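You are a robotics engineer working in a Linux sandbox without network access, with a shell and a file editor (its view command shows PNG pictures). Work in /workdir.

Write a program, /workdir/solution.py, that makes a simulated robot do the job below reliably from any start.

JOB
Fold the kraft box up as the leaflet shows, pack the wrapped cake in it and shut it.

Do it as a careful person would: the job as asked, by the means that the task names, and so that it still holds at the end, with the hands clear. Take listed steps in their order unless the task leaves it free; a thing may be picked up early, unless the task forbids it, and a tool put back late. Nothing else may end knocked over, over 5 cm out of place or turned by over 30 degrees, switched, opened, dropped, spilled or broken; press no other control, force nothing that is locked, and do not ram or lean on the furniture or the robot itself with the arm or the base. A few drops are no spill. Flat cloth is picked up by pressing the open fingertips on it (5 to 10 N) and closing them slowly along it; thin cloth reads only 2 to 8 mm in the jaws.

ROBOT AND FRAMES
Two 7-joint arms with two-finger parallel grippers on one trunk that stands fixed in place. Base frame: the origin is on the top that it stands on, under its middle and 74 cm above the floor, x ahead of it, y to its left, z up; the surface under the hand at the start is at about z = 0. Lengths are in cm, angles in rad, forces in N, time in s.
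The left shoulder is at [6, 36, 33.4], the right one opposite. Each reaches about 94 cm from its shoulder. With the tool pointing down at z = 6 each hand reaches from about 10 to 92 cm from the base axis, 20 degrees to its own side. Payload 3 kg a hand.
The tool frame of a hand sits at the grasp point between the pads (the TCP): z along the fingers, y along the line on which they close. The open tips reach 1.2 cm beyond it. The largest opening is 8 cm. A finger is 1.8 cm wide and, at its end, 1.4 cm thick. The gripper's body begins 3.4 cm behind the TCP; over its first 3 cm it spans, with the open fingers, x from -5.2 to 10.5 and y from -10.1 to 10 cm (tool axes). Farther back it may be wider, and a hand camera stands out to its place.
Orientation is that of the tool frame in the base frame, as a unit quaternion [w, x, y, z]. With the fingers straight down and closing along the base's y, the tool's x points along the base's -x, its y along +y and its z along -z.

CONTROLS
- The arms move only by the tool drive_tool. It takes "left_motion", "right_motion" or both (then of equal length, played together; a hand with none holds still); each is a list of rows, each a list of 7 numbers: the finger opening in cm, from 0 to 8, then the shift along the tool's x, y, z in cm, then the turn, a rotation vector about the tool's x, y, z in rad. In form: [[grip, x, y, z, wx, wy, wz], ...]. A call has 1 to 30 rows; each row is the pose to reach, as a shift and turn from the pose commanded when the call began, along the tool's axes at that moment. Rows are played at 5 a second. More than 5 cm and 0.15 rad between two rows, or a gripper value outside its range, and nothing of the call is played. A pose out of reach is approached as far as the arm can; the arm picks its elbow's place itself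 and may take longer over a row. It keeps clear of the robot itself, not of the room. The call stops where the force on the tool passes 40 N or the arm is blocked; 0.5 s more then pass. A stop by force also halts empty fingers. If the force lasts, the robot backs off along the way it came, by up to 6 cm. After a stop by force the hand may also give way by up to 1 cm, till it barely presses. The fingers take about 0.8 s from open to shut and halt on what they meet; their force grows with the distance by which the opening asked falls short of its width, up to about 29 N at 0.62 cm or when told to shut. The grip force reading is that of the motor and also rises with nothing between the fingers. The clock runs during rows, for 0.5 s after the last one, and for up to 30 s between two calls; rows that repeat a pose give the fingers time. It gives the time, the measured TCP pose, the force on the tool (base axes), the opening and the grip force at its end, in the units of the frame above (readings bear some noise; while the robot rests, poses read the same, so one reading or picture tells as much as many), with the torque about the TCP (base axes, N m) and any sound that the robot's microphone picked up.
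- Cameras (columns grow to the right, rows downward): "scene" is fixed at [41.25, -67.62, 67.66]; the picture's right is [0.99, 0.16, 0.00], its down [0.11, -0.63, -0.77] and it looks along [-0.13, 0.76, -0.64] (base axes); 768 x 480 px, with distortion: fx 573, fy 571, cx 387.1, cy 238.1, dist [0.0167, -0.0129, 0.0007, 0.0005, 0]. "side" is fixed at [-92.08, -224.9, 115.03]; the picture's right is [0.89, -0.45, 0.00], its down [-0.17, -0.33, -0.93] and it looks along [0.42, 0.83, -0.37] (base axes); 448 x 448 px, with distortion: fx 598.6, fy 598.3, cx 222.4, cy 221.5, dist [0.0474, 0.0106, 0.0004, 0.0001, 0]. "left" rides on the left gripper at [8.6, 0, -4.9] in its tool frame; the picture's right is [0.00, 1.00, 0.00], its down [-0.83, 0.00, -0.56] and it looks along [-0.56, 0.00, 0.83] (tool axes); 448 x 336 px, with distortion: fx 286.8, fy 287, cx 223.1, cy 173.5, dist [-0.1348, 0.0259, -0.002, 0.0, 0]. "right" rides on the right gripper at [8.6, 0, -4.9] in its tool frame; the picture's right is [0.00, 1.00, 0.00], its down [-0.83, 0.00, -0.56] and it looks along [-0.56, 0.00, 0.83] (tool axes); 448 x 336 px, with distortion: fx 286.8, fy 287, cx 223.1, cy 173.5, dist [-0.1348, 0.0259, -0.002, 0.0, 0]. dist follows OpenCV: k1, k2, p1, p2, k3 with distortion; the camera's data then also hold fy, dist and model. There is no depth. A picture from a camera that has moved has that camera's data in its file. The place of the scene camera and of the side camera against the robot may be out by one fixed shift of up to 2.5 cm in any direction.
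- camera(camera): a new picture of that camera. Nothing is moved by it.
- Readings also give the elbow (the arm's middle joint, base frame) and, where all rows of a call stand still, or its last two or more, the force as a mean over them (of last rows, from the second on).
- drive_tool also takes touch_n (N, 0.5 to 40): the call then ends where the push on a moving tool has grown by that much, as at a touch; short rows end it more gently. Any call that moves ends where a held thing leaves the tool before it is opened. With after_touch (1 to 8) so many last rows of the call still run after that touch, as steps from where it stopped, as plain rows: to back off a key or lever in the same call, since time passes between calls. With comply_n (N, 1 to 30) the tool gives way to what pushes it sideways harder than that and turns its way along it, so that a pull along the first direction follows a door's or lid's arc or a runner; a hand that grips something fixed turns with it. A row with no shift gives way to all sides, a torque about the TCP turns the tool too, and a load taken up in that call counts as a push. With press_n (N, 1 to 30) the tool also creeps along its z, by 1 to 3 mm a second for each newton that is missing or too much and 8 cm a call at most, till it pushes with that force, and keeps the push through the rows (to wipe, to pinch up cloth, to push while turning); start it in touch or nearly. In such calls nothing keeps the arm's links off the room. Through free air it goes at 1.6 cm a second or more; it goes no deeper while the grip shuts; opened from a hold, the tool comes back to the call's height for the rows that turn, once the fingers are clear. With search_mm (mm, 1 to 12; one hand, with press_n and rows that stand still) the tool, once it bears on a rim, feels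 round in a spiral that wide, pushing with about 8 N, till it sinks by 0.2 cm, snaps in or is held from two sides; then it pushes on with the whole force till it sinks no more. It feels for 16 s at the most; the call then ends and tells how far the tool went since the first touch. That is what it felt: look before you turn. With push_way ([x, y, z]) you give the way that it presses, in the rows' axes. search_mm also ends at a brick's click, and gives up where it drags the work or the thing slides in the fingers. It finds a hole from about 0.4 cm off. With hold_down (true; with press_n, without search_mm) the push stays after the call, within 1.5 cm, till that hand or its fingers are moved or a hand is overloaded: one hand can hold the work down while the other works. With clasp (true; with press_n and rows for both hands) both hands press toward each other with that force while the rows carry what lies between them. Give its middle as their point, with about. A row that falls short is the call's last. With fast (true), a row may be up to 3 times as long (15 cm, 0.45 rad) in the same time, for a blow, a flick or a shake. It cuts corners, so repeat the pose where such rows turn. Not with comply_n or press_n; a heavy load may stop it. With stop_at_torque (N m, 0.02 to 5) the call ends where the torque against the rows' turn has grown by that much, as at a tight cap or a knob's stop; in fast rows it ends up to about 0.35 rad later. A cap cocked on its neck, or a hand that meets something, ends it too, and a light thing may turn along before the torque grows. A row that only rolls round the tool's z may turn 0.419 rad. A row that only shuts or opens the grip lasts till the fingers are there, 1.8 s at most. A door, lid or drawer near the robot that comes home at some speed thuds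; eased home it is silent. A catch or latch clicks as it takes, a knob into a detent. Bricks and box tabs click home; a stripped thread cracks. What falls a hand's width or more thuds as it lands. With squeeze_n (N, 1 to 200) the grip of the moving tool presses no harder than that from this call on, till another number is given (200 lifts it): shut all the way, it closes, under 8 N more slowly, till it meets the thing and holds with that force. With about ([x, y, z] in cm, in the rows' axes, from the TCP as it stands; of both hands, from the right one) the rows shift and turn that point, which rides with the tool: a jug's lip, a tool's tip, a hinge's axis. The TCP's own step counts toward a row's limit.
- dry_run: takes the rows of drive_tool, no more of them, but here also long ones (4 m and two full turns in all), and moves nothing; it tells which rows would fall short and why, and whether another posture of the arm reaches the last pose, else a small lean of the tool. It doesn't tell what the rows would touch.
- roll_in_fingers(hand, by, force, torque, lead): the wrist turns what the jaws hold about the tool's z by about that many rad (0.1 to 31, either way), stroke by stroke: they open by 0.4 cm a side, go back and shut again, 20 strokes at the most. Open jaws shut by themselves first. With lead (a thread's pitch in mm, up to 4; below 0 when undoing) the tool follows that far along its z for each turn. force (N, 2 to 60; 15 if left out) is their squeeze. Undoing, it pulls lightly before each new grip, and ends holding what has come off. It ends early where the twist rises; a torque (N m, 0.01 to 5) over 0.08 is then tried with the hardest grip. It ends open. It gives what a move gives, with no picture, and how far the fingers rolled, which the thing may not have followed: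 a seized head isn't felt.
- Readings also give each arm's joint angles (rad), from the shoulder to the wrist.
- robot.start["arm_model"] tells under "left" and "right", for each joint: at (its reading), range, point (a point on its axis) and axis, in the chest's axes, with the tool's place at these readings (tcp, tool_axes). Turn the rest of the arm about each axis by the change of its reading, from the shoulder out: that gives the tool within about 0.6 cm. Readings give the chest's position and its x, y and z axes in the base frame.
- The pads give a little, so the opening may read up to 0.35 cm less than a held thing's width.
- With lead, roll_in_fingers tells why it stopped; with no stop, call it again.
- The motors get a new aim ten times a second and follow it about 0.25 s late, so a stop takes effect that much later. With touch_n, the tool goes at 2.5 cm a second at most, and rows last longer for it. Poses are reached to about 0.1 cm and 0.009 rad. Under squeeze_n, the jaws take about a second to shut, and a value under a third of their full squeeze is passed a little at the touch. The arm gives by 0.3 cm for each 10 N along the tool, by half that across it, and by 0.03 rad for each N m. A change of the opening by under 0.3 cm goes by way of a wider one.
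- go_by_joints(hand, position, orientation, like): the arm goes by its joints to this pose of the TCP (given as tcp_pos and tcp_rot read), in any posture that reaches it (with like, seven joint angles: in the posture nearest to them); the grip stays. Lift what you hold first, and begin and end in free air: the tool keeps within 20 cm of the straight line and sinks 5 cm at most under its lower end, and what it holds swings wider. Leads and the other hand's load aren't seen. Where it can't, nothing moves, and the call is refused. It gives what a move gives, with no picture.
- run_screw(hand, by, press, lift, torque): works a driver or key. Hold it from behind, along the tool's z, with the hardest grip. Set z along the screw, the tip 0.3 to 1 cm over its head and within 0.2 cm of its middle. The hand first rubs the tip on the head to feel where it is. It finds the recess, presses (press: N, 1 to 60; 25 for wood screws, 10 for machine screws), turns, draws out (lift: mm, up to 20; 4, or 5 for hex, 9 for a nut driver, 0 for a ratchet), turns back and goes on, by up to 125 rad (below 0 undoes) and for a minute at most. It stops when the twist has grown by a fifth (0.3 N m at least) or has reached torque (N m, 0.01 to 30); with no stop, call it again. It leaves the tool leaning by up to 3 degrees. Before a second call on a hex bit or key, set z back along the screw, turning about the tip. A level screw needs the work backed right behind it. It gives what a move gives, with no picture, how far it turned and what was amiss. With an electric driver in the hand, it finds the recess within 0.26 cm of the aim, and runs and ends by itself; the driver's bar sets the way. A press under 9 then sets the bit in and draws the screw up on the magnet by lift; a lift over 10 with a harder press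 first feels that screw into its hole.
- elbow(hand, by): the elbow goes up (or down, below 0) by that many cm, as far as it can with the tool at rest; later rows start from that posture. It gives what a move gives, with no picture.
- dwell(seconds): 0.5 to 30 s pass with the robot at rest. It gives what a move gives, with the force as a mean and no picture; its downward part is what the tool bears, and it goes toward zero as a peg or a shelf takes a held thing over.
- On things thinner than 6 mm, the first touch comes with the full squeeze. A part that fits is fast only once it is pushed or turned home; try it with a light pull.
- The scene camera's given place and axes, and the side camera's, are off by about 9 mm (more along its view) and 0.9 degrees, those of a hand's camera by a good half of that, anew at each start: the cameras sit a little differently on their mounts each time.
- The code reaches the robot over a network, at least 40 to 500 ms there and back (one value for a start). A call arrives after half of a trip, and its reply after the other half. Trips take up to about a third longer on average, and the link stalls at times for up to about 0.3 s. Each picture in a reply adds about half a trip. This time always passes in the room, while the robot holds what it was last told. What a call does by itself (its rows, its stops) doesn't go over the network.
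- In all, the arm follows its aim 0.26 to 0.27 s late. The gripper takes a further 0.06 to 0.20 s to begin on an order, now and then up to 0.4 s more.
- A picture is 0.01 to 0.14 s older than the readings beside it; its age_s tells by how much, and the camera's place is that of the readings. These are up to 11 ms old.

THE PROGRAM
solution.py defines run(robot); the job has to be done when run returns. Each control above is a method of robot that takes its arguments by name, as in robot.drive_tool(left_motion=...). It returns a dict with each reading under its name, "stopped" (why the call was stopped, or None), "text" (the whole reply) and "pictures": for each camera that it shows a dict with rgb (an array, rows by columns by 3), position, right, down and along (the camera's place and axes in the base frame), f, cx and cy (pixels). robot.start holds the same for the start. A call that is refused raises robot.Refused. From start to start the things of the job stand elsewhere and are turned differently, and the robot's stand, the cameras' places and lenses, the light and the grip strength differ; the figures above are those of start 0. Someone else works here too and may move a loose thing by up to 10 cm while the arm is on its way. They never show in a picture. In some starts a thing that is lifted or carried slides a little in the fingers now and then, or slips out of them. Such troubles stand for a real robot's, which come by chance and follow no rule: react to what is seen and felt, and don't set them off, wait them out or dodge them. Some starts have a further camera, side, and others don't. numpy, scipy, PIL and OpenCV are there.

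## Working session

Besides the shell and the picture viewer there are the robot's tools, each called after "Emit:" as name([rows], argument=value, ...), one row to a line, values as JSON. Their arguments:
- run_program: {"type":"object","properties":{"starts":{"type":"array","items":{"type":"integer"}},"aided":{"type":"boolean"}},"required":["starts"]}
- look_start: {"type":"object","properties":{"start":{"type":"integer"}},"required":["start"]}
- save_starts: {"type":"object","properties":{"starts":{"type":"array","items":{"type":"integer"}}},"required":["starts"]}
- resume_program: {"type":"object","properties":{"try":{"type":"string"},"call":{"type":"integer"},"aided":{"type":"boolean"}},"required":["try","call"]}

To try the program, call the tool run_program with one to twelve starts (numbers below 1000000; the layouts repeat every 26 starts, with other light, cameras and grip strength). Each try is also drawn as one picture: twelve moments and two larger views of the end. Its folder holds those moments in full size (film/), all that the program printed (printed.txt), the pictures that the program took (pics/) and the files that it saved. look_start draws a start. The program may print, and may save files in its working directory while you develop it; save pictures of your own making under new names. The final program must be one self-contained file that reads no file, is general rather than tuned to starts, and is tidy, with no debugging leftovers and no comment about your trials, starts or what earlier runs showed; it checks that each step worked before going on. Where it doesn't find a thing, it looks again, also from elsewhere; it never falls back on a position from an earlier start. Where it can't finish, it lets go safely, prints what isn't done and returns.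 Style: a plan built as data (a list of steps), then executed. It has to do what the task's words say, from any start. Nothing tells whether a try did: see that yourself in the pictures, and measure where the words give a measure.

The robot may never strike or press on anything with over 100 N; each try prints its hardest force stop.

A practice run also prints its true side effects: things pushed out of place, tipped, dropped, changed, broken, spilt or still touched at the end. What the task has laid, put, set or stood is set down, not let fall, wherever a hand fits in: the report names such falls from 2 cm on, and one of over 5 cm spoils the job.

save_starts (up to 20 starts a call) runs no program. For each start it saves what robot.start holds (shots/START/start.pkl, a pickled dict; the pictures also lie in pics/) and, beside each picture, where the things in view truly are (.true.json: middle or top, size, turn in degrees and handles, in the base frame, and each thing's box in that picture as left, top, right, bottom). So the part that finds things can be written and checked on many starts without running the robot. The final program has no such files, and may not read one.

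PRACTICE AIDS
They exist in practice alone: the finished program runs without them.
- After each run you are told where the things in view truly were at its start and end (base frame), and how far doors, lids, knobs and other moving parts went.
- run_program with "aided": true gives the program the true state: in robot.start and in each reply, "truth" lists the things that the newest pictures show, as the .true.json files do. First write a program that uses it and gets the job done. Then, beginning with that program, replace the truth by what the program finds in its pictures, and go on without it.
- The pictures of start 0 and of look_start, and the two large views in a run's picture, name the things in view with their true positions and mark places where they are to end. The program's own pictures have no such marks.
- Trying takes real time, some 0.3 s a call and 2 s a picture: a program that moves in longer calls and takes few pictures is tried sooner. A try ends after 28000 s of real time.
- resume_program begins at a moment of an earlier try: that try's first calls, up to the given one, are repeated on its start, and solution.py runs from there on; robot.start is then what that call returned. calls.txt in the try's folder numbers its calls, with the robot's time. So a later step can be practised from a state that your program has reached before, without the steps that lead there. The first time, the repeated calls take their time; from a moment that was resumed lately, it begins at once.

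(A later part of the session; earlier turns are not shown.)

```bash
cd /workdir && cat src/g_run.py
```

```text
# ---------------------------------------------------------------- doing the job

class Job:
    """The state of the work: the room, the box's place and creases, and what the hands hold."""

    def __init__(self, robot):
        self.rig, self.cameras = Rig(robot), {hand: Camera() for hand in SIDE}
        self.room, self.state = Room(), {}
        self.place = self.anchor = None  # where the box was seen, and where the hand that holds it takes it to be
        self.cake = None  # where the cake was seen
        self.held = self.carrying = None  # (hand, grasp) on the box, and (hand, grip) on the cake
        self.slip = 0  # how far the held flap has slid out of the fingers
        self.attempt, self.mishaps, self.shunned = None, (), []  # what is being tried, how it may end, what has failed
        self.random = np.random.default_rng(0)

    def world(self, way, place=None):
        return *posed(self.place if place is None else place, *way[:2]), way[2]

    def bound(self, state):
        """The creases that the hand on the box sets."""
        return while_held(state, self.held[1][0]) if self.held and self.held[1] not in PRESSES else {}

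    def angles(self, changes=()):
        state = {**self.state, **dict(changes)}
        return {**state, **self.bound(state)}

    def card(self, *changes):
        """Points on the card as it is, and as it may be."""
        points = card_points(self.state, *map(self.angles, [{}, *changes]))
        return NO_CARD if self.place is None else cKDTree(placed(self.place, points))

    def arms(self):
        return {hand: self.rig.spheres(hand) for hand in SIDE}

    def free_hands(self):
        return [hand for hand in SIDE if hand != (self.held or self.carrying or [None])[0]]

    def check_grip(self, hand, what, least=0.08):
        if self.rig.measured(hand)[2] < least:
            raise Failed(f'{what} is not between the fingers')

    # ---- free moves

    def gaps(self, hand, card, q):
        """For rows of joint angles: an arm's distance to the robot, the things, the card, the table and the other arm,
        and how far the cake is from being tipped."""
        (p, R, S), radii = forward(hand, q), RADII.copy()
        if loaded := bool(self.carrying) and self.carrying[0] == hand:
            ends, radii[:2] = [(4.5 * s, 0, CAKE_GRIP - 2.5) for s in BOTH], 3.2
        else:
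            ends, radii[:2] = [(0, s * (self.rig.aim[hand][2] / 2 + 0.7), -0.6) for s in BOTH], 1.9
        S[:, :2] = p[:, None] + np.array(ends) @ np.swapaxes(R, 1, 2)
        kinds = body_gap(S, SIDE[hand]), self.room.things_gap(S), card.query(S)[0] - 0.5, S[..., 2]
        other, level = arm_gap(S, self.rig.spheres(OTHER[hand])) - 1, 12 - 30 * loaded * (1 + R[:, 2, 2])
        return np.stack([*((d - radii)[:, :-2].min(-1) for d in kinds), other, level], -1)

    def travel(self, hand, way):
        """Bring a free hand to a waypoint in the base frame, clear of everything; into a tight place it goes in a straight line."""
        gaps, goal = partial(self.gaps, hand, self.card()), posture(hand, *way[:2])[0]
        for n in range(4):
            tight = n % 2 or gaps(goal[None])[0, 0] < 2
            ends = np.array([self.rig.reading(hand, 'joint angles'), doorstep(hand, goal, gaps) if tight else goal])
            stops = clear_way(hand, ends, gaps, self.random, direct=n < 2)
            DEBUG.log('   travel', hand, len(stops) - 2, gaps(ends).round(1).tolist(), 'tight' * bool(tight))
            with suppress(Refused):
                for q in [q for a, b in zip(stops, stops[1:]) for q in hops(hand, a, b)]:
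                    self.rig.jump(hand, q)
                if tight or abs(self.rig.aim[hand][2] - way[2]) > 0.01:
                    self.rig.go({hand: [way]}, step=2)
                return
        raise Blocked('the robot refuses the way for an arm')

    def is_out(self, hand):
        return norm(self.rig.measured(hand)[0] - park_way(hand)[0]) > 1

    def park(self, *hands):
        """Take hands out of the way; if the second hems the first in, it goes first."""
        if len(hands) > 1:
            with suppress(Blocked):
                self.park(hands[0])
        for hand in filter(self.is_out, hands[::-1]):
            self.travel(hand, (*park_way(hand)[:2], self.rig.aim[hand][2]))

    # ---- looking

    def snap(self, hand):
        picture = self.rig.call('camera', camera=hand)['pictures'][hand]
        DEBUG.view(self, hand, picture)
        fingers = [finger_spheres(*self.rig.measured(h)) for h in SIDE]
        return View(self.cameras[hand], picture, np.concatenate([blockers(self.arms(), hand), *fingers]), self.room.edges)

    def look(self, hands, points, distances=(28, 36), earlier=()):
        """Take a picture from where a hand sees most of the points, from a new side and without a long way."""
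        arms, card, options = self.room.parked if len(hands) > 1 else self.arms(), self.card(), []
        p, R = map(np.array, zip(*viewpoints(points.mean(0), distances)))
        for hand in hands:
            room, S, q = self.room.arm_room(hand, p, R)
            beside = arm_gap(S, arms[OTHER[hand]], RADII + SWAY) - 4 * bool(self.held)
            room = np.minimum.reduce([room, beside, (card.query(S)[0] - RADII).min(-1) - 1])
            way = norm(q - self.rig.reading(hand, 'joint angles'), axis=1) - 2 * self.is_out(hand)
            for i in np.flatnonzero(room > 2):
                seen = in_sight(p[i], R[i], points, blockers({**arms, hand: S[i]}, hand)).mean()
                novel = min([norm(rotvec(view.axes.T @ R[i] @ LENS)) for view in earlier], default=0)
                far = norm(p[i] - points.mean(0))
                options.append((seen - 0.03 * way[i] - 0.004 * far + 0.25 * min(novel, 1.6) - 0.5 * (p[i, 0] < 6), hand, i))
        for _, hand, i in sorted(options, reverse=True)[:12:4]:
            with suppress(Blocked):
                if OTHER[hand] in hands and self.is_out(OTHER[hand]):
                    self.park(OTHER[hand], hand)
                self.travel(hand, (p[i], R[i], 8))
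                return self.snap(hand)
        if max(distances) < 70:
            return self.look(hands, points, [distance + 14 for distance in distances], earlier)
        raise Blocked('there is no free place to look from')

    def leave_start(self):
        """Lift the hands over anything that may stand on the table, and draw them in."""
        S = np.concatenate(list(self.arms().values()))[:, :2]
        self.room = Room(np.minimum(self.room.low, S.min(0) - 6), np.maximum(self.room.high, S.max(0) + 6))
        self.rig.go({hand: [(vec(*p[:2], max(p[2], 32)), R, 8)] for hand, (p, R, _) in self.rig.aim.items()})
        self.park(*sorted(SIDE, key=lambda hand: norm(self.rig.aim[hand][0] - park_way(hand)[0])))
        self.room = Room()

    def survey(self):
        """Look over the whole table, and find the blank, the things and the walls."""
        self.leave_start()
        patch = np.array([(x, y, 0) for x in range(-20, 21, 8) for y in range(-20, 21, 8)])
        strip = np.array([(x, y, 0) for x in range(0, 25, 2) for y in range(-64, 65, 2)])
        seen = {}
        for _ in range(3):
            DEBUG.tag = 'survey'
            for hand, s in SIDE.items():
                for centre in ((50, 14 * s, 6), (14, 62 * s, 0), (18, 14 * s, 0), (-22, 14 * s, 6)):
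                    seen[centre] = self.look([hand], patch + centre, (34, 42, 52, 65), [seen[centre]] if centre in seen else [])
                self.park(hand)
                self.cameras[hand].learn_table([view for view in seen.values() if view.camera is self.cameras[hand]], strip)
            views = list(seen.values())
            place, sure = search(views, card_pattern({}), vec(12, 0, 0), (24, 36, np.pi), (3, 3, rad(12)))
            blank = placed(place, card_pattern({})[0])
            if sure > 0.45 and (room := map_room(views, blank)):
                self.room, self.place = room, place
                self.calibrate()
                self.room = map_room(views, blank) or room
                self.cake = self.room.things['cake'][0]
                DEBUG.room(self)
                return
        raise Failed('the blank, the tray and the leaflet were not all found')

    def calibrate(self):
        """Look at the blank from three sides with each hand, to learn how the cameras sit."""
        DEBUG.tag = 'calib'
        for _ in range(3):
            views = []
            for hand in SIDE:
                for n, distances in enumerate(((34, 42), (28, 36), (22, 28))):
                    views.append(self.look([hand], placed(self.place, card_points({})), distances, views[len(views) - n:]))
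                self.park(hand)
            place = search(views[3:], card_pattern({}), self.place, (14, 14, 0.7), (2, 2, rad(8)))[0]
            self.place, agreement = calibrate(views, list(self.cameras.values()), place)
            DEBUG.judge(self, 'calib', dict(agreement=agreement))
            if agreement > 0.8:
                return
        raise Failed('the blank was not seen clearly')

    def find_box(self, outcomes=({},), hands=None, trust=0.04):
        """Look at the box until its model fits, and give that of the outcomes which it shows; the first is expected."""
        def nearest(found):
            return np.argmin([sum(abs(a - angles.get(name, 0)) for name, a in found['angles'].items()) for angles in rivals])

        DEBUG.tag = 'find'
        rivals = [self.angles(outcome) for outcome in outcomes]
        points, views = placed(self.place, card_points(*rivals)), []
        for distances, lead in (((28, 36, 48), 0.1), ((28, 36, 48), 0.06), ((42, 52), 0), ((45, 55, 65), 0)):
            views = [*views[-1:], self.look(hands or self.free_hands(), points, distances, views)]
            fits = [fit_box(views, self.place, angles) for angles in rivals]
            if max(found['agreement'] for found in fits) < 0.8:
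                fits += [fit_box(views, search(views, card_pattern(angles), self.place, (14, 14, 0.7), (2, 2, rad(8)))[0], angles)
                         for angles in rivals]
            for found in fits[::len(rivals)]:
                found['score'] += trust
            best = max(fits, key=lambda found: found['score'])
            DEBUG.fits(self, fits, best)
            clear = all(found['score'] <= best['score'] - lead for found in fits if nearest(found) != nearest(best))
            if clear and best['agreement'] > 0.65 and best['spread'] < 0.6:
                self.state.update(outcome := outcomes[nearest(best)])
                self.adopt(views, best)
                return outcome
        raise Failed('the box was not seen clearly')

    def adopt(self, views, found):
        """Take over the place of a fit, and the angles of the free flaps that are yet to be grasped.

        An ear that is yet to be turned may have been bent far from where it was."""
        bends = [{ear: angle} for ear in EARS for angle in (-45, -5)
                 if self.state.get('back', 0) > 30 and 25 < abs(self.state.get(ear, 0) - angle) and self.state.get(ear, 0) < 65]
        if bends:
            same, *bent = [fit_box(views, found['place'], self.angles(bend)) for bend in [{}, *bends]]
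            other, bend = max(zip(bent, bends), key=lambda pair: pair[0]['agreement'])
            if min(other[key] - same[key] for key in ('agreement', 'score')) > 0.04:
                DEBUG.log('    BENT', bend, '%.2f %.2f' % (other['agreement'] - same['agreement'], other['score'] - same['score']))
                found = other
                self.state.update(bend)
        self.place = found['place']
        for name, angle in self.state.items():
            if name in ('front', 'back', 'lid', 'tuck') and name not in self.bound(self.state):
                self.state[name] = round(found['angles'][name])
            elif name[0] in ('front ear', 'back ear') and angle < 65:
                self.state[name] = min(round(found['angles'][name]), 64)
        DEBUG.judge(self, DEBUG.tag, found)

    def approach(self, hand, way):
        """Bring a hand to a waypoint in the box frame, and make sure that the box is still where it was seen."""
        self.travel(hand, self.world(way))
        DEBUG.tag = 'glance'
        before, state, views = self.place, dict(self.state), [self.snap(hand)]
        found = fit_box(views, self.place, self.angles(), (0.5, 0.5, 0.02))
        DEBUG.fits(self, [found], found)
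        if found['agreement'] > 0.7:
            self.adopt(views, found)
        else:
            self.find_box(hands=[hand])
        if apart(self.place, before) > 2 or any(abs(self.state.get(ear, 0) - state.get(ear, 0)) > 25 for ear in EARS):
            raise Failed('the box is not as it was seen')
        if found['agreement'] <= 0.7:
            self.travel(hand, self.world(way))

    def in_box(self, place):
        return block_gap(place * [1, 1, 0], self.place, 2 * vec(HALF_U, HALF_V, 1)) < 0

    def floor(self, place):
        """The height of what the cake would stand on at a place."""
        return CARD if self.in_box(place) else TRAY_FLOOR * (block_gap(place * [1, 1, 0], *self.room.things['tray']) < 0)

    def note_cake(self, place):
        self.cake, self.room = place, self.room.without_cake()
        if not self.in_box(place):
            self.room.things['cake'] = place, CAKE + self.floor(place) * UP

    def spot_cake(self, view, near):
        """Note where a picture shows the tray, and the cake near a place; tells whether it shows the cake."""
        tray = find_tray([view], self.room.things['tray'][0], (15, 15), 0.6)
        if tray is not None:
            self.room.things['tray'] = tray, TRAY
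        guesses = near, self.room.things['tray'][0], search([view], CAKE_PATTERN, near, (24, 24, np.pi / 2), (1.5, 1.5, rad(15)))[0]
        agreement, place = max((fit_cake([view], guess, self.floor(guess)) for guess in guesses), key=lambda found: found[0])
        DEBUG.cake(place, agreement)
        if agreement > 0.55 and 'cake' not in self.state:
            self.note_cake(place)
        return agreement > 0.55

    def find_cake(self):
        """Look for the cake where it was last, in the box, on the way between and on its tray."""
        DEBUG.tag = 'cake'
        places = self.cake, self.place + np.pi / 2 * UP, (self.cake + self.place) / 2, self.room.things['tray'][0]
        for distances, place in product(((26, 34, 45), (36, 45), (55, 65)), places):
            with suppress(Blocked):
                if self.spot_cake(self.look(self.free_hands(), placed(place, ring(8, 11, 3)), distances), place):
                    return
        raise Failed('the cake was not found')

    def tray_moved(self, places):
        """Look at the tray if a shift of it could get in the way of work at the places."""
        DEBUG.tag = 'tray'
        before = self.room.things['tray'][0]
        if block_gap(placed(places, card_points(self.state)), before, TRAY).min() < 18:
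            with suppress(Blocked):
< truncated lines 269-356 >
..., self.place[None])
                else:
                    self.release()
                self.find_box()
            job = next(iter(variants(build, self.state, *zip(job['choice']))), None)
            here = self.place[None]
            if job and self.held == hold:
                room = self.room.fold_room(here, self.room.card_room(here, card_points(*job['states'])), job, worker, self.state)
                room = np.minimum(room, self.room.rehearse(here, job, worker, self.state))
                DEBUG.log('   room here %.1f' % room[0])
                if room[0] > max(SCANT, min(spare, 1.6) - 0.6 - 0.2 * n):
                    if hold:
                        self.rig.mend_posture(hold[0])
                    else:
                        self.park(*SIDE)
                    return job, worker
        raise Failed('the box could not be brought to a place with room')

    # ---- the cake

    def cake_way(self, grip, place, opening):
        return shifted(self.world(cake_grip(*grip), place), self.floor(place) * UP, opening)

    def pick_cake(self, spare, hand, grip):
        DEBUG.log('pick %.1f' % spare, hand, grip, headroom(self.card(), self.cake[None]))
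        if spare < SCANT or not self.in_box(self.cake) and headroom(self.card(), self.cake[None]) < 0:
            raise Failed('there is no room to pick the cake up')
        wide, lift = (6.8, 9) if self.in_box(self.cake) else (8, 4)
        self.park(OTHER[hand])
        self.travel(hand, backed(self.cake_way(grip, self.cake, wide), 7))
        DEBUG.tag = 'cake glance'
        agreement, place = fit_cake([self.snap(hand)], self.cake, self.floor(self.cake))
        DEBUG.cake(place, agreement)
        if agreement < 0.4 or apart(place, self.cake) > 2:
            raise Failed('the cake is not where it was seen')
        way = self.cake_way(grip, place, 0)
        self.rig.go({hand: [shifted(backed(way, 4), 0, wide), shifted(way, 0, wide)]}, step=2, touch_n=12)
        self.rig.go({hand: [way]}, squeeze_n=14)
        DEBUG.state(self, 'cake', hand)
        self.check_grip(hand, 'the cake', 4)
        if grip[3]:
            place = place + rad(grip[3]) * UP
            turned, grip = self.cake_way(grip, place, 0), (*grip[:3], 0)
            way = self.cake_way(grip, place, 0)
            self.rig.go({hand: [turned]}, step=1)
            self.rig.go({hand: [shifted(turned, 0, wide)] * 4 + [shifted(way, 0, wide)]}, step=1)
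            self.rig.go({hand: [way]})
            DEBUG.state(self, 'square', hand)
            self.check_grip(hand, 'the cake', 4)
        self.cake, self.carrying, self.room = place, (hand, grip), self.room.without_cake()
        self.rig.go({hand: [backed(way, lift)]}, step=1)
        self.check_grip(hand, 'the cake', 4)

    def set_down(self, hand, way):
        """Lower the cake till it stands, at about the height of a waypoint, and open the fingers."""
        self.check_grip(hand, 'the cake', 4)
        above = self.rig.aim[hand]
        self.rig.play({hand: [backed(way, 2, 0)]}, step=0.5, touch_n=5)
        if self.rig.measured(hand)[0][2] > way[0][2] + 2.5:
            self.rig.go({hand: [above]})
            raise Failed('something is in the way of the cake')
        self.rig.play({hand: [backed(way, -0.9, 0)]}, step=0.25, touch_n=4)
        self.rig.resync(hand)
        self.rig.go({hand: [shifted(self.rig.aim[hand], 0.05 * UP, way[2])]}, squeeze_n=200)
        self.carrying = None

    def put_cake(self, place):
        hand, grip = self.carrying
        wide, lift = (6.8, 9.5) if self.in_box(place) else (8, 4)
        self.travel(hand, backed(self.cake_way(grip, place, 0), lift))
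        self.set_down(hand, self.cake_way(grip, place, wide))
        self.note_cake(place)
        self.rig.go({hand: [backed(self.rig.aim[hand], 7)]})

    def pack(self, build, choices):
        """Bring the box and the cake into the reach of one hand, put the cake in, and see that it leaves room for the flaps."""
        def best(hands, card, slanted=False):
            return best_grip(self.room.without_cake(), card, self.cake, hands, slanted)

        def lies_well():
            u, v, _ = ((placed(self.cake, ring(*CAKE[:2] / 2, 0)) - self.place * [1, 1, 0]) @ yawed(self.place[2])).T
            return abs(u).max() < 7.2 and abs(v).max() < 5

        if not self.held:
            self.find_cake()
        if not lies_well():
            takers = [hand for hand in SIDE if best([hand], NO_CARD)[0] > 1] or [best(SIDE, NO_CARD, True)[1]]
            job, hand = self.arrange(build, choices, takers)
            self.find_cake()
            if best([hand], self.card())[0] < 1 and not self.in_box(self.cake):
                spare, first, grip = best(SIDE, self.card(), True)
                place = resting_place(self.room.without_cake(), self.card(), self.cake, first, grip, hand)
                DEBUG.log('shift cake', first, grip, place * [1, 1, 57.3])
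                self.pick_cake(spare, first, grip)
                self.put_cake(place)
                self.find_cake()
            self.pick_cake(*best([hand], self.card()))
            self.execute(job, hand)
            self.find_box()
            self.note_cake(self.place + np.pi / 2 * UP)
            self.find_cake()
        if lies_well():
            self.state['cake'] = 1

    # ---- folds

    def crease(self, build, choices):
        """Make one fold, and see that it has taken."""
        job, worker = self.arrange(build, choices)
        if self.held and self.state.get('back', 0) > 30 and all(self.state.get(('outer', s), 0) < 80 for s in BOTH):
            along = yawed(self.anchor[2]) @ EV
            self.anchor = self.anchor + along * ((self.place - self.anchor) @ along)
        self.execute(job, worker)
        self.confirm(job)

    def confirm(self, job):
        if self.held:
            self.check_grip(self.held[0], 'the flap')
        outcomes = [job['after'], {}, *(mishap for mishap in job['mishaps'] if mishap != job['after'])]
        if self.find_box(outcomes, trust=job['trust']) != job['after']:
            raise Failed('the fold has not taken')
        self.mishaps = ()

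    def execute(self, job, worker, first=0):
        self.attempt, self.slip = (worker, job['choice']), 0
        hands = {'work': worker, 'hold': OTHER[worker]}
        for k, (kind, paths, options) in list(enumerate(job['moves']))[first:]:
            DEBUG.mark(self, (job['choice'], worker, k))
            if kind == 'enter':
                (role, (way,)), = paths.items()
                self.approach(hands[role], way)
            else:
                if 'work' in paths:
                    self.mishaps = job['mishaps']
                places = {'work': self.place, 'hold': self.anchor if self.held else self.place}
                self.act(kind, {hands[role]: [backed(self.world(way, places[role]), self.slip * (role == 'hold')) for way in path]
                                for role, path in paths.items()}, **options)
            DEBUG.state(self, kind, hands[next(iter(paths), 'work')])

    def act(self, kind, paths, seconds=0, force=0, step=4.0):
        hand, path = next(iter(paths.items()), (None, None))
        if kind == 'travel':
            self.travel(hand, path[0])
        elif kind == 'go':
            self.rig.go(paths, step=step)
        elif kind == 'feel':
            self.rig.go(paths, touch_n=force)
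        elif kind == 'check':
            self.check_grip(hand, 'the ear')
        elif kind == 'settle':
            for way in path:
                self.rig.settle(hand, way)
        elif kind == 'catch':
            self.catch(hand, path[0], force)
        elif kind == 'draw':
            self.draw(hand, path)
        elif kind == 'press':
            self.press(hand, path[0], force)
        elif kind == 'bear':
            self.bear(hand, force, False)
        elif kind == 'lift':
            self.rig.go({hand: [shifted(self.rig.aim[hand], 2.5 * UP)] * 2})
            self.rig.resync(hand)
        elif kind == 'pinch':
            self.rig.go({hand: [shifted(path[0], 0, self.rig.aim[hand][2])]}, step=1)
            self.rig.go(paths, squeeze_n=force)
            self.check_grip(hand, 'the ear')
        elif kind == 'touch':
            self.rig.play(paths, step=0.25, touch_n=force)
        elif kind == 'set down':
            self.set_down(hand, path[0])
        elif kind == 'click':
            self.click(hand, path[0])
        elif kind == 'wait':
            self.rig.call('dwell', seconds=seconds)

    def catch(self, hand, way, force):
        """Feel along the table for the card's edge and push on it; the waypoint is where that should end."""
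        ahead, push = unit((way[0] - self.rig.aim[hand][0]) * [1, 1, 0]), 0
        while push < force - 1.5:
            if push < 2.5:
                self.rig.resync(hand)
                goal = shifted(way, ((self.rig.aim[hand][0] - way[0]) @ ahead + 0.3) * ahead)
            else:
                goal = shifted(goal, (force - push) / 20 * ahead)
            if (goal[0] - way[0]) @ ahead > 0.8 or self.rig.reading(hand, 'contact_force')[2] > 6:
                raise Failed("the card's edge was not felt")
            self.rig.go({hand: [goal] * 4})
            push = -self.rig.reading(hand, 'contact_force') @ ahead
            DEBUG.log('     catch %.2f z %.2f push %.1f fz %.1f' % ((self.rig.measured(hand)[0] - way[0]) @ ahead, self.rig.measured(hand)[0][2], push, self.rig.reading(hand, 'contact_force')[2]))
        self.place = self.place + goal[0] - way[0]

    def draw(self, hand, path):
        """Lift the lid by its flap; if the card goes slack, the flap has slid in the fingers, so draw them further back."""
        self.rig.go({hand: path + path[-1:] * 3}, step=2.5)
        out = unit(path[-1][0] - placed(self.place, HALF_V * EV[None])[0])
        DEBUG.log('     tension %.1f' % -(self.rig.reading(hand, 'contact_force') @ out))
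        while self.rig.reading(hand, 'contact_force') @ out > 0.2 and self.slip < 2:
            self.check_grip(hand, 'the flap')
            self.rig.go({hand: [backed(self.rig.aim[hand], 0.5)] * 3})
            self.slip += 0.5
            DEBUG.log('     slack, now %.1f' % -(self.rig.reading(hand, 'contact_force') @ out))

    def click(self, hand, way):
        """Squeeze a side wall together, ease the grip, and push the wall down with the palm till both tabs click.

        The ears under the wall give way only if the back wall can right itself, so the other hand yields to the lid."""
        other = OTHER[hand]
        for opening in (0.7, 0.66, 0.74, 0.68):
            self.rig.go({hand: [way] * 4}, squeeze_n=200)
            DEBUG.state(self, 'squeezed', hand)
            self.check_grip(hand, 'the side wall', 0.4)
            self.rig.go({hand: [shifted(way, 0, opening)] * 7})
            self.rig.play({hand: [shifted(way, -1.5 * UP, opening)]}, step=0.15, touch_n=14)
            DEBUG.state(self, 'pushed', hand)
            if self.rig.clicks < 2:
                self.bear(hand, 22, False)
                DEBUG.state(self, 'borne', hand)
            for _ in range(3):
                pull = self.rig.reading(other, 'contact_force') * [1, 1, 0]
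                DEBUG.log('     pull', (yawed(self.place[2]).T @ pull).round(1), 'grip', self.rig.reading(hand, 'grip_force'))
                if self.rig.clicks < 2 and norm(pull) > 1.5:
                    self.rig.go({other: [shifted(self.rig.aim[other], 0.25 * unit(pull))] * 4})
                    DEBUG.state(self, 'yielded', hand)
            self.rig.go({hand: [shifted(self.rig.aim[hand], 1.0 * UP)] * 2})
            self.rig.resync(hand)
            if self.rig.clicks >= 2:
                self.rig.clicks = 0
                return
        raise Failed('the tabs did not click')

    def withdraw(self, hand):
        """Loosen the fingers and draw a hand off the card: backward, and upward where that is not enough."""
        card = self.card(*self.mishaps)
        for lift in (0, 6, 0, 6):
            self.rig.resync(hand)
            way = shifted(self.rig.measured(hand), 0.5 * UP)
            if way[0][2] > 7.5 and card.query(way[0])[0] > 4.5:
                return
            loose = shifted(way, 0, np.clip(way[2] + 1.2, 2.5, 8))
            self.rig.play({hand: [way, loose, loose, loose, backed(shifted(loose, lift * UP), 6 - lift)]}, squeeze_n=200)

    def let_go(self):
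        """Put down or let go of whatever is held, and draw the hands back."""
        if self.carrying:
            self.rig.call('dwell', seconds=1)
            p, _, opening = self.rig.measured(self.carrying[0])
            if opening > 4:
                self.put_cake(self.cake)
            else:
                self.note_cake(vec(*p[:2], 0))
            self.carrying = None
        for hand in self.free_hands():
            self.withdraw(hand)
        self.release()

    def undone(self, plan):
        """The plan from its first step that is still to be done."""
        return list(dropwhile(lambda step: not variants(step[1], self.state, *step[2:]), plan))

    def perform(self, plan):
        """Do the first step that is due, till none is; where one fails, let go, look, and try it another way."""
        trouble = None
        for _ in range(ROUNDS):
            try:
                if trouble:
                    self.let_go()
                    self.find_box([{}, *self.mishaps])
                trouble, self.attempt, self.mishaps = None, None, ()
                if not (steps := self.undone(plan)):
                    return
                _, build, *choices = steps[0]
                DEBUG.mark(self)
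                DEBUG.log('CK', DEBUG.n, build.__name__, self.state)
                DEBUG.check(build)
                (self.pack if build is lower_cake else self.crease)(build, choices)
            except Failed as failure:
                DEBUG.failed(self, failure)
                trouble = failure
                self.shunned.append(self.attempt)
        raise trouble or Failed('the folds do not stay')


ROUNDS = 34
TUCK_HOLDS = PINCHES['tuck']
PLAN = [
    ('lift the tuck flap and the front wall', lift_flap, ('tuck', 'front'), (0, 0.5, -0.5, 1, -1), BOTH, STAYS, (True, False)),
    ('raise the front and back walls', raise_walls, TUCK_HOLDS, (-3.5, 3.5), BOTH),
    ('turn the four ears in', turn_ear, TUCK_HOLDS, ('front', 'back'), BOTH, BOTH),
    ('roll the side walls over the ears', roll_side, TUCK_HOLDS, BOTH, BOTH),
    ('pack the cake', lower_cake, BOTH),
    ("fold the lid's wings", fold_wing, TUCK_HOLDS, BOTH, BOTH),
    ('shut the lid', shut_lid, BOTH)]


def run(robot):
    job = Job(robot)
    try:
        job.survey()
        job.perform(PLAN)
    except Failed as trouble:
        print(f'Stopped, as {trouble}. Not done: {"; ".join(step[0] for step in job.undone(PLAN))}.')
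    for last in (job.let_go, partial(job.park, *SIDE)):
        try:
            last()
        except Failed as trouble:
            print(f'A hand is not drawn back, as {trouble}.')
```

```bash
cd /workdir && sed -n 266,360p src/g_run.py
```

```text
        before = self.room.things['tray'][0]
        if block_gap(placed(places, card_points(self.state)), before, TRAY).min() < 18:
            with suppress(Blocked):
                self.spot_cake(self.look(self.free_hands(), placed(before, ring(12, 15, 0)), (36, 50, 65)), before)
        return norm((self.room.things['tray'][0] - before)[:2]) > 2

    # ---- holding and sliding the box

    def press(self, hand, way, force, stay=True):
        self.rig.go({hand: [shifted(way, 0.7 * UP)]})
        self.rig.resync(hand)
        self.rig.play({hand: [shifted(way, -0.4 * UP)]}, step=0.2, touch_n=4)
        self.bear(hand, force, stay, 1)

    def bear(self, hand, force, stay=True, rows=8):
        down = (self.rig.aim[hand][1].T @ -UP).tolist()
        self.rig.play({hand: [self.rig.aim[hand]] * rows}, press_n=force, push_way=down, hold_down=stay)
        self.rig.resync(hand)

    def take(self, hand, grasp):
        """Press on the flat blank, or pinch a flap: softly at first, then set it upright and squeeze."""
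        self.attempt = hand, grasp
        wide = 0 if grasp in PRESSES else 3 if grasp[0] == 'front' and 'cake' in self.state else 5
        first = press_way(*grasp) if grasp in PRESSES else pinch_path(self.state, grasp)[0]
        self.approach(hand, backed(first, 7, wide))
        if grasp in PRESSES:
            self.held, self.anchor = (hand, grasp), self.place
            return self.press(hand, self.world(first), 7, stay=False)
        first, *path = map(self.world, pinch_path(self.state, grasp))
        self.rig.go({hand: [shifted(first, 0, wide)]}, touch_n=12)
        self.rig.go({hand: [first]}, squeeze_n=4)
        DEBUG.state(self, 'take1', hand)
        self.check_grip(hand, 'the flap')
        self.held, self.anchor = (hand, grasp), self.place
        self.rig.go({hand: path}, step=1)
        self.rig.settle(hand, path[-1])
        self.rig.go({hand: path[-1:]}, squeeze_n=200)
        DEBUG.state(self, 'take3', hand)
        self.check_grip(hand, 'the flap')

    def release(self):
        """Lean a pinched flap back to where it rests, and draw the hand off."""
        if self.held:
            (hand, grasp), self.held = self.held, None
            if grasp not in PRESSES:
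                path = [self.world(way, self.anchor) for way in pinch_path(self.state, grasp)[:0:-1]]
                self.rig.go({hand: path + [shifted(path[-1], 0, 2 if 'cake' in self.state else 4)] * 3}, squeeze_n=200)
            self.rig.go({hand: [backed(self.rig.aim[hand], 7)]})

    def slide(self, hand, grasp, places):
        """Take the box if it is not held like that yet, and lead it through the places."""
        if self.held and self.held != (hand, grasp):
            self.release()
            self.find_box()
            if apart(self.place, places[0]) > 4:
                return False
        if not self.held or len(places) > 1:
            self.park(OTHER[hand])
        if not self.held:
            self.take(hand, grasp)
        way = grasp_way(self.state, grasp)
        if grasp in PRESSES and len(places) > 1:
            way = shifted(way, (self.rig.aim[hand][0][2] - way[0][2]) * UP)
            path = [self.world(way, self.anchor + 1.15 * (place - places[0])) for place in places[1:]]
            self.place = places[-1]
            self.rig.go({hand: path}, step=0.8, press_n=7, push_way=(path[0][1].T @ -UP).tolist())
            self.rig.resync(hand)
            self.release()
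            return False
        for k in range(1, len(places), 8):
            self.rig.go({hand: [self.world(way, place) for place in places[k:k + 8]]})
            self.check_grip(hand, 'the flap')
            self.place = self.anchor = places[k:k + 8][-1]
            self.rig.mend_posture(hand)
        DEBUG.state(self, 'slid')
        return True

    def arrange(self, build, choices, favoured=SIDE):
        """Slide the box to where a variant of a fold can be done, and take the hold that it needs."""
        for n in range(9):
            routes = Routes(self.room, self.place, self.state, self.held, self.shunned)
            job, worker, legs, spare = choose(routes, variants(build, self.state, *choices), 1 + n * n / 2, favoured)
            DEBUG.log('==', worker, job['choice'], 'spare %.1f' % spare, [(g, (p[-1] * [1, 1, 57.3]).round()) for g, p in legs])
            if n == 0 and self.tray_moved(np.concatenate([self.place[None], *(places for _, places in legs)])):
                continue
            hold = (OTHER[worker], job['grasp']) if job['grasp'] else None
            legs = [(grasp, places) for grasp, places in legs if len(places) > 1]
            if legs or self.held != hold:
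                arrived = all(self.slide(*grasp, places) for grasp, places in legs)
                if arrived and hold:
                    self.slide(*hold, self.place[None])
                else:
                    self.release()
                self.find_box()
            job = next(iter(variants(build, self.state, *zip(job['choice']))), None)
```

```bash
cd /workdir && cat src/d_plan.py
```

```text
# ---------------------------------------------------------------- where and how to work

AMPLE, SCANT = 2.2, -0.5
SHELF_DEPTH, SHELF_HEIGHT, TABLE_END = 24, 74, 69
NUDGES = np.array([(0, 0, 0), (0, -1.3, 0), (0.7, -0.5, 0.02), (-0.7, -0.5, -0.02), (0, 0.5, 0)])
NO_CARD = cKDTree(-99 * UP[None])


def park_way(hand):
    return vec(32, 48 * SIDE[hand], 36), tool(-UP, -EU), 8


def grasps_in(state):
    """The ways to hold the box: by an upright flap that a hand can get at, else by pressing on it."""
    found = []
    for flap, ways in PINCHES.items():
        if state.get(flap, 0) > 35:
            points = card_points(state)
            found += [(flap, *way) for way in ways if hand_gap(pinch_path(state, (flap, *way))[0], points) > 0]
    return found or PRESSES


def can_slide(state, grasp):
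    """The loaded box is too heavy to be led by its lid."""
    return grasp[0] == 'front' or 'cake' not in state


def key_frames(moves, first):
    """The pairs of hand poses that a fold passes through, the most different first; a parked hand is left out."""
    now, frames = dict(first), []
    for _, paths, _ in moves:
        for ways in zip(*paths.values()):
            now.update(zip(paths, ways))
            frames.append(dict(now))
    marks = np.array([[np.r_[f[r][0], 12 * f[r][1].ravel()] if r in f else np.full(12, 99.0) for r in ('work', 'hold')]
                      for f in frames])
    chosen, far = [], norm(marks - marks[0], axis=-1).max(-1) % 200 + 1e3
    while far.max() > 2.5:
        chosen.append(far.argmax())
        far = np.minimum(far, norm(marks - marks[chosen[-1]], axis=-1).max(-1))
    return [frames[i] for i in chosen]


class Room:
    """What stands about on the table, and how much room that leaves to the card and the arms (cm)."""

    def __init__(self, low=(-44, -66), high=(58, 66), edges=None, things=()):
        """low, high: the walls; edges: the table's along x, once it has been seen; things: name -> (place, size)."""
        self.low, self.high, self.edges, self.things = vec(*low), vec(*high), edges, dict(things)
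        self.parked = {h: posture(h, *park_way(h)[:2])[2] for h in SIDE}

    def without_cake(self):
        return Room(self.low, self.high, self.edges, {k: v for k, v in self.things.items() if k != 'cake'})

    def things_gap(self, P):
        """Distance of points to the walls, a shelf along them and the things; an unseen table may bear tall things anywhere."""
        x, y = (np.minimum(P[..., i] - self.low[i], self.high[i] - P[..., i]) for i in (0, 1))
        d = np.minimum(np.minimum(x, y), np.maximum(x - SHELF_DEPTH, SHELF_HEIGHT - P[..., 2]))
        for name, (place, size) in self.things.items():
            d = np.minimum(d, block_gap(P, place, size, sloped=name == 'leaflet'))
        return d if self.edges else np.minimum(d, P[..., 2] - LEAFLET[2])

    def on_table(self, places, points):
        x, y, _ = np.moveaxis(placed(places, points), -1, 0)
        return np.minimum.reduce([x - self.edges[0], self.edges[1] - x, TABLE_END - abs(y)]).min(-1)

    def card_room(self, places, points):
        room = np.empty(len(places))
        for i in range(0, len(places), 2000):
            P = placed(places[i:i + 2000], points)
            room[i:i + 2000] = np.minimum(self.things_gap(P).min(-1), body_gap(P[:, points[:, 2] > 0.5]).min(-1, initial=99) + 0.5)
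        return 0.6 + 0.8 * room

    def clearance(self, hand, S):
        """Distance of an arm's spheres to the robot's body and the things."""
        return (np.minimum(body_gap(S, SIDE[hand]), self.things_gap(S)) - RADII)[..., :-2].min(-1)

    def arm_room(self, hand, p, R):
        q, spare, S = posture(hand, p, R)
        return np.minimum(spare, self.clearance(hand, S)), S, q

    def frame_room(self, places, ways):
        """Room for hands whose waypoints are given in the box frame; a hand without one is parked."""
        room, spheres = np.full(len(places), np.inf), dict(self.parked)
        for hand, (p, R, _) in ways.items():
            mine, spheres[hand], _ = self.arm_room(hand, *posed(places, p, R))
            room = np.minimum(room, mine)
        live = room > -1
        left, right = (S[live] if S.ndim == 3 else S for S in spheres.values())
        room[live] = np.minimum(room[live], arm_gap(left, right, RADII + SWAY))
        return room

    def entry_room(self, places, state, hand, grasp):
        """Room for a hand on its way into a grasp."""
        first = press_way(*grasp) if grasp in PRESSES else pinch_path(state, grasp)[0]
        return np.minimum(*(self.arm_room(hand, *posed(places, *way[:2]))[0] for way in (first, backed(first, 7))))

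    def exit_room(self, places, state):
        """Room for the best of the grasps by which the box could be moved on."""
        return np.max([np.minimum(self.frame_room(places, {hand: grasp_way(state, grasp)}),
                                  self.entry_room(places, state, hand, grasp))
                       for hand, grasp in product(SIDE, grasps_in(state)) if can_slide(state, grasp)], 0)

    def fold_room(self, places, room, job, worker, state, least=SCANT):
        """Room for a fold at each place; room is what the card alone has there."""
        hands = {'work': worker, 'hold': OTHER[worker]}
        room = np.minimum.reduce([room, self.on_table(places, job['ground']),
                                  *(-self.on_table(places, point[None]) for point in job['void'])])
        for frame in key_frames(job['moves'], {'hold': grasp_way(state, job['grasp'])} if job['grasp'] else {}):
            live = np.flatnonzero(room > least)
            if len(live):
                ways = {hands[role]: way for role, way in frame.items()}
                room[live] = np.minimum(room[live], self.frame_room(places[live], ways))
        return room

    def rehearse(self, places, job, worker, state):
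        """Room for a fold at each place, in the postures that the arms come into as they follow their tools."""
        hands, room = {'work': worker, 'hold': OTHER[worker]}, np.full(len(places), np.inf)
        at, q, spheres = {}, {}, dict(self.parked)
        first = [move('enter', hold=grasp_way(state, job['grasp']))] if job['grasp'] else []
        for kind, paths, _ in first + job['moves']:
            for ways in zip(*paths.values()):
                for hand, way in zip(map(hands.get, paths), ways):
                    if kind in ('enter', 'travel'):
                        q[hand] = posture(hand, *posed(places, *way[:2]))[0]
                    else:
                        for p, R, _ in between(at[hand], way, strides(at[hand], way, 4, 0.2)):
                            q[hand] = follow(hand, q[hand], *posed(places, p, R))
                    at[hand], spheres[hand] = way, forward(hand, q[hand])[2]
                    room = np.minimum.reduce([room, spare_reach(q[hand]), self.clearance(hand, spheres[hand])])
                room = np.minimum(room, arm_gap(*spheres.values(), RADII + SWAY))
        return room

    def steady_room(self, places, job, worker, state):
        """The rehearsed room at each place; less where a small error in the place would cost much of it."""
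        near = places[:, None] + NUDGES @ np.swapaxes(yawed(places[:, 2]), 1, 2)
        room = self.rehearse(near.reshape(-1, 3), job, worker, state).reshape(len(places), -1)
        return (room + 1.4 * NUDGES.any(1)).min(1)

    def cake_access(self, places, points):
        """Room that the card leaves to a hand that is to pick the cake up."""
        if 'cake' not in self.things:
            return np.inf
        cake, P = self.things['cake'][0], placed(places, points)
        grip = best_grip(self.without_cake(), NO_CARD, cake, SIDE, True)[2]
        beside = cKDTree(placed(cake, hand_bodies(cake_ways(grip)))).query(P, distance_upper_bound=8)[0].min(-1) - 4
        return np.minimum(beside, 0.4 * (norm((P - cake)[..., :2], axis=-1).min(-1) - 9))


def shortfall(room):
    return np.maximum(AMPLE - room, 0) ** 2


class Routes:
    """The cheapest ways to slide the card from its place to any other, with changes of grasp."""

    def __init__(self, room, place, state, held, shunned=()):
        """held: the present grasp; shunned: grasps and folds that have failed."""
        self.room, self.state, self.shunned, self.flat = room, state, shunned, grasps_in(state) == PRESSES
        self.points = card_points(state)
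        self.grasps = list(product(SIDE, grasps_in(state)))
        self.least = min(0.3, self.card_room(place[None])[0] - 0.7)
        steps = np.arange(-4, 41, 2.0) + place[0] % 2, np.arange(-31, 31, 2.0) + (place[1] + 1) % 2
        grid = np.stack(np.meshgrid(*steps, place[2] + rad(np.arange(0, 10 if self.flat else 360, 10)), indexing='ij'), -1)
        self.places = grid.reshape(-1, 3)
        self.start = np.argmin(norm(self.places - place, axis=1))
        self.places[self.start] = place
        n, card = len(self.places), self.card_room(self.places)
        live = np.flatnonzero(card > self.least)
        index = np.arange(n).reshape(grid.shape[:3])
        a = np.r_[index[1:].ravel(), index[:, 1:].ravel(), index.ravel()]
        b = np.r_[index[:-1].ravel(), index[:, :-1].ravel(), np.roll(index, 1, 2).ravel()]
        rows, columns, costs = [], [], []
        for k, grasp in enumerate(self.grasps, 1):
            arm = np.full(n, -np.inf)
            arm[live] = self.grasp_room(self.places[live], grasp)
            good, cost = arm > 0.3, 0.2 + 0.1 * shortfall(np.maximum(np.minimum(arm, card), -5))
            link, takes = good[a] & good[b] & can_slide(state, grasp[1]), np.flatnonzero(good)
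            takes = takes[room.entry_room(self.places[takes], state, *grasp) > 0]
            rows += [k * n + a[link], takes]
            columns += [k * n + b[link], k * n + takes]
            costs += [(cost[a] + cost[b])[link] / 2, 3 + 5 * cost[takes] + 15 * shunned.count(grasp)]
        first = self.start + (n * self.layer(held) if held in self.grasps else 0)
        graph = sparse.csr_matrix((np.hstack([9, *costs]), (np.hstack([first, *rows]), np.hstack([self.start, *columns]))),
                                  shape=(n * (len(self.grasps) + 1),) * 2)
        cost, self.before = dijkstra(graph, False, first, return_predecessors=True)
        self.cost = cost.reshape(-1, n)

    def card_room(self, places):
        ground = np.pad(rect(-3, 3, -3, 9 if self.flat else 3), ((0, 0), (0, 1)))
        return np.minimum(self.room.card_room(places, self.points), self.room.on_table(places, ground))

    def grasp_room(self, places, grasp):
        way = grasp_way(self.state, grasp[1])
        room = self.room.frame_room(places, {grasp[0]: way})
        return np.minimum(room, self.room.on_table(places, way[0][None]) - 4) if self.flat else room

    def layer(self, grasp):
        return 1 + self.grasps.index(grasp) if grasp else 0

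    def legs(self, goal, grasp):
        """The way to a place as a list of (grasp, places), with needless corners cut."""
        n, nodes = len(self.places), [self.layer(grasp) * len(self.places) + goal]
        while self.before[nodes[-1]] >= 0:
            nodes.append(self.before[nodes[-1]])
        return [(self.grasps[k - 1], self.straightened(self.grasps[k - 1], self.places[[i % n for i in run]]))
                for k, run in groupby(nodes[::-1], lambda i: i // n) if k]

    def straightened(self, grasp, places):
        def room(P):
            return np.minimum(self.card_room(P), self.grasp_room(P, grasp))

        places[:, 2] = np.unwrap(places[:, 2])
        had, path, i = np.minimum(room(places), AMPLE), [places[:1]], 0
        while i < len(places) - 1:
            for j in range(len(places) - 1, i, -1):
                line = np.linspace(places[i], places[j], 2 + int(norm((places[j] - places[i]) * [1, 1, 16]) / 1.5))[1:]
                if j == i + 1 or room(line).min() > had[i:j + 1].min() - 0.2:
                    break
            path.append(line)
            i = j
        return np.concatenate(path)


def choose(routes, jobs, reluctance=1, favoured=SIDE):
    """The variant of a fold, the working hand and the place that leave most room for least sliding about."""
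    def price(live, spare):
        return np.where(spare > SCANT, effort[live] + 6 * shortfall(spare), np.inf)

    best, room, cards = (np.inf,), routes.room, {}
    reached = np.flatnonzero(np.isfinite(routes.cost).any(0))
    places = routes.places[reached]
    for job, worker in product(jobs, SIDE):
        key, grasp = repr(job['states']), (OTHER[worker], job['grasp']) if job['grasp'] else None
        if grasp and grasp not in routes.grasps:
            continue
        if key not in cards:
            cards[key] = room.card_room(places, card_points(*job['states']))
            if 'cake' in job['after'] or routes.flat:
                cards[key] = np.minimum(cards[key], room.exit_room(places, {**routes.state, **job['after']}) - 1)
            if 'cake' in job['after']:
                cards[key] = np.minimum(cards[key], room.cake_access(places, routes.points))
        effort = reluctance * (routes.cost[routes.layer(grasp), reached] + 60 * (worker not in favoured))
        effort += 15 * routes.shunned.count((worker, job['choice']))
        live = np.flatnonzero(price(..., cards[key]) < best[0])
        if not len(live):
            continue
        spare = room.fold_room(places[live], cards[key][live], job, worker, routes.state)
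        cost = price(live, spare)
        few = np.argsort(cost)[:min(60, (cost < best[0]).sum())]
        if len(few):
            live, spare = live[few], np.minimum(spare[few], room.steady_room(places[live[few]], job, worker, routes.state))
            cost = price(live, spare)
            if cost.min() < best[0]:
                best = cost.min(), job, worker, grasp, reached[live[cost.argmin()]], spare[cost.argmin()]
    if len(best) == 1:
        raise Failed('there is no place with room for it')
    _, job, worker, grasp, goal, spare = best
    return job, worker, routes.legs(goal, grasp), spare


def detours(hand, ends, count, random):
    """Postures to pass through between two others: drawn back or up from either, and high over the way between."""
    share = np.r_[np.arange(count) % 2, random.random(count)][:, None]
    p, R, _ = forward(hand, ends[0] + share * (ends[1] - ends[0]))
    up = random.random((count, 1))
    p[:count] += random.uniform(2, 15, (count, 1)) * (up * UP - (1 - up) * R[:count, :, 2]) + random.normal(0, 1.5, (count, 3))
    p[count:] += random.normal(0, 10, (count, 3)) + 10 * UP
    R[count::2] = yawed(random.uniform(-np.pi, np.pi, len(R[count::2]))) @ tool(-UP, EU)
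    q = np.r_[posture(hand, p, R)[0], ends[np.arange(count) % 2] + random.normal(0, 0.25, (count, 7))]
    return q[spare_reach(q) > 0]


def clear_way(hand, ends, gaps, random, direct=True):
    """Postures from one end to the other, joined by straight runs in joint space that keep clear of everything.

    gaps(q) gives the arm's distance to each kind of obstacle; close to an end it may be as small as it is there."""
    def free(q):
        far = norm((q[:, None] - ends) * ARM_LEVER, axis=-1, keepdims=True)
        return (gaps(q) > np.minimum(want, (had - 0.2 + slope * far).min(1))).all(-1)

    had = gaps(ends)
    for want, slope, count in ((4, 0.2, 20), (2.5, 0.15, 30), (2, 0.1, 50), (1.2, 0.05, 80), (0.6, 0.02, 120)):
        stops = detours(hand, ends, count, random)
        nodes, checked = np.r_[ends, stops[free(stops)]], set()
        lengths = norm((nodes[:, None] - nodes) * ARM_LEVER, axis=-1) + 20
        lengths[0, 1] = lengths[1, 0] = lengths[0, 1] * direct
        for _ in range(5 * count):
            before, path = dijkstra(lengths, indices=1, return_predecessors=True)[1], [0]
            while before[path[-1]] >= 0:
                path.append(before[path[-1]])
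            if len(path) == 1:
                break
            for i, j in zip(path, path[1:]):
                if (i, j) not in checked and not free(np.linspace(nodes[i], nodes[j], int(lengths[i, j] / 2))).all():
                    lengths[i, j] = lengths[j, i] = 0
                    break
                checked.add((i, j))
            else:
                return nodes[path]
    raise Blocked('there is no clear way for an arm')


def doorstep(hand, q, gaps):
    """A posture with more room about it than q, from which the tool can be driven straight to where it is at q."""
    p, R, _ = forward(hand, q[None])
    ways = unit(np.array([way for way in product((-1, 0, 1), repeat=3) if any(way)]))
    Q, free, least, best = np.tile(q, (len(ways), 1)), True, np.minimum(gaps(q[None]), 2) - 0.2, (-np.inf, q)
    for distance in range(2, 13, 2):
        Q = follow(hand, Q, p + distance * ways, R)
        room, miss = gaps(Q), norm(forward(hand, Q)[0] - p - distance * ways, axis=1)
        free &= (room > least).all(1) & (spare_reach(Q) > 0) & (miss < 0.2)
        worth = np.where(free, np.minimum(room.min(1), 5) - 0.1 * distance, -np.inf)
        if worth.max() > best[0]:
            best = worth.max(), Q[worth.argmax()]
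    return best[1]


def hops(hand, a, b):
    """Postures that cut a run in joint space into hops that take the tool little off the straight line."""
    p = forward(hand, np.linspace(a, b, 9))[0]
    if norm(p - np.linspace(p[0], p[-1], 9), axis=1).max() < 12 and p[:, 2].min() > p[[0, -1], 2].min() - 3.5:
        return [b]
    return hops(hand, a, (a + b) / 2) + hops(hand, (a + b) / 2, b)


def headroom(card, places):
    """How far the card keeps off the space above the cake and the fingers beside it, at each of the cake's places."""
    return cKDTree(card.data[:, :2]).query(placed(places, ring(6, 6.3, 0))[..., :2])[0].min(-1) - 1.5


def cake_ways(grip):
    """The poses of a hand on its way to a grip, in the cake's frame; after a skew grip the cake is turned square to the jaws."""
    first, skew = cake_grip(*grip), vec(0, 0, rad(grip[3]))
    turned = [(*posed(skew, p, R), opening) for p, R, opening in (first, cake_grip(*grip[:3]))]
    return [first, backed(first, 3.5), backed(first, 7), *turned * bool(grip[3])]


def hand_bodies(ways):
    return np.concatenate([p + HAND[2:, :3] @ R.T for p, R, _ in ways])


def cake_room(room, card, hand, places, grip):
    """Room for a hand that has a grip on the cake, at each of the cake's places."""
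    ways = cake_ways(grip)
    body, radii = hand_bodies(ways), np.tile(HAND[2:, 3], len(ways))
    near = np.minimum(card.query(placed(places, body))[0], body[:, 2] + 0.5) - radii
    return np.minimum.reduce([near.min(-1), *(room.frame_room(places, {hand: way}) for way in ways[:1] + ways[2:])])


def best_grip(room, card, place, hands, slanted):
    """The grip that picks the cake up with most room; a slanted one will do only to shift it."""
    grips = product((0, 2, -2, 3.5, -3.5), BOTH, range(-36, 37, 6), (0, 12, -12, 20, -20)) if slanted else product([0], BOTH, [0], [0])
    options = []
    for hand, grip in product(hands, list(grips)):
        spare = cake_room(room, card, hand, place[None], grip)[0]
        options.append((6 * shortfall(spare) + grip[0] ** 2 / 3 + abs(grip[2]) / 20 + abs(grip[3]) / 4, spare, hand, grip))
    return min(options)[1:]


def resting_place(room, card, place, first, grip, second):
    """A free place on the way to the box where one hand can set the cake down from a slanted grip and a hand can take it upright."""
    steps = np.arange(-30, 61, 2.5), np.arange(-80, 81, 2.5), place[2] + rad(np.arange(-180, 180, 20))
    places = np.stack(np.meshgrid(*steps), -1).reshape(-1, 3)
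    rim = np.pad(around(rect(-4.2, 4.2, -6.3, 6.3), 4.2), ((0, 0), (0, 1)), constant_values=1)
    places = places[room.on_table(places, rim) > 2]
    P = placed(places, rim)
    free = np.minimum(np.minimum(room.things_gap(P), body_gap(P) - 2).min(-1), headroom(card, places))
    places, free = places[free > 1], free[free > 1]
    upright = np.maximum(*(cake_room(room, card, second, places, (0, flip, 0, 0)) for flip in BOTH))
    spare = np.minimum.reduce([free, upright - 1, cake_room(room, card, first, places, (*grip[:3], 0))])
    if spare.max(initial=-1) < 0:
        raise Failed('there is no free place to take a new grip on the cake')
    way = norm((places - place) * [1, 1, 8], axis=1) + 0.6 * card.query(places * [1, 1, 0])[0] + 150 * (places[:, 0] < 4)
    return places[np.argmin(6 * shortfall(spare) + 0.1 * way)]
```

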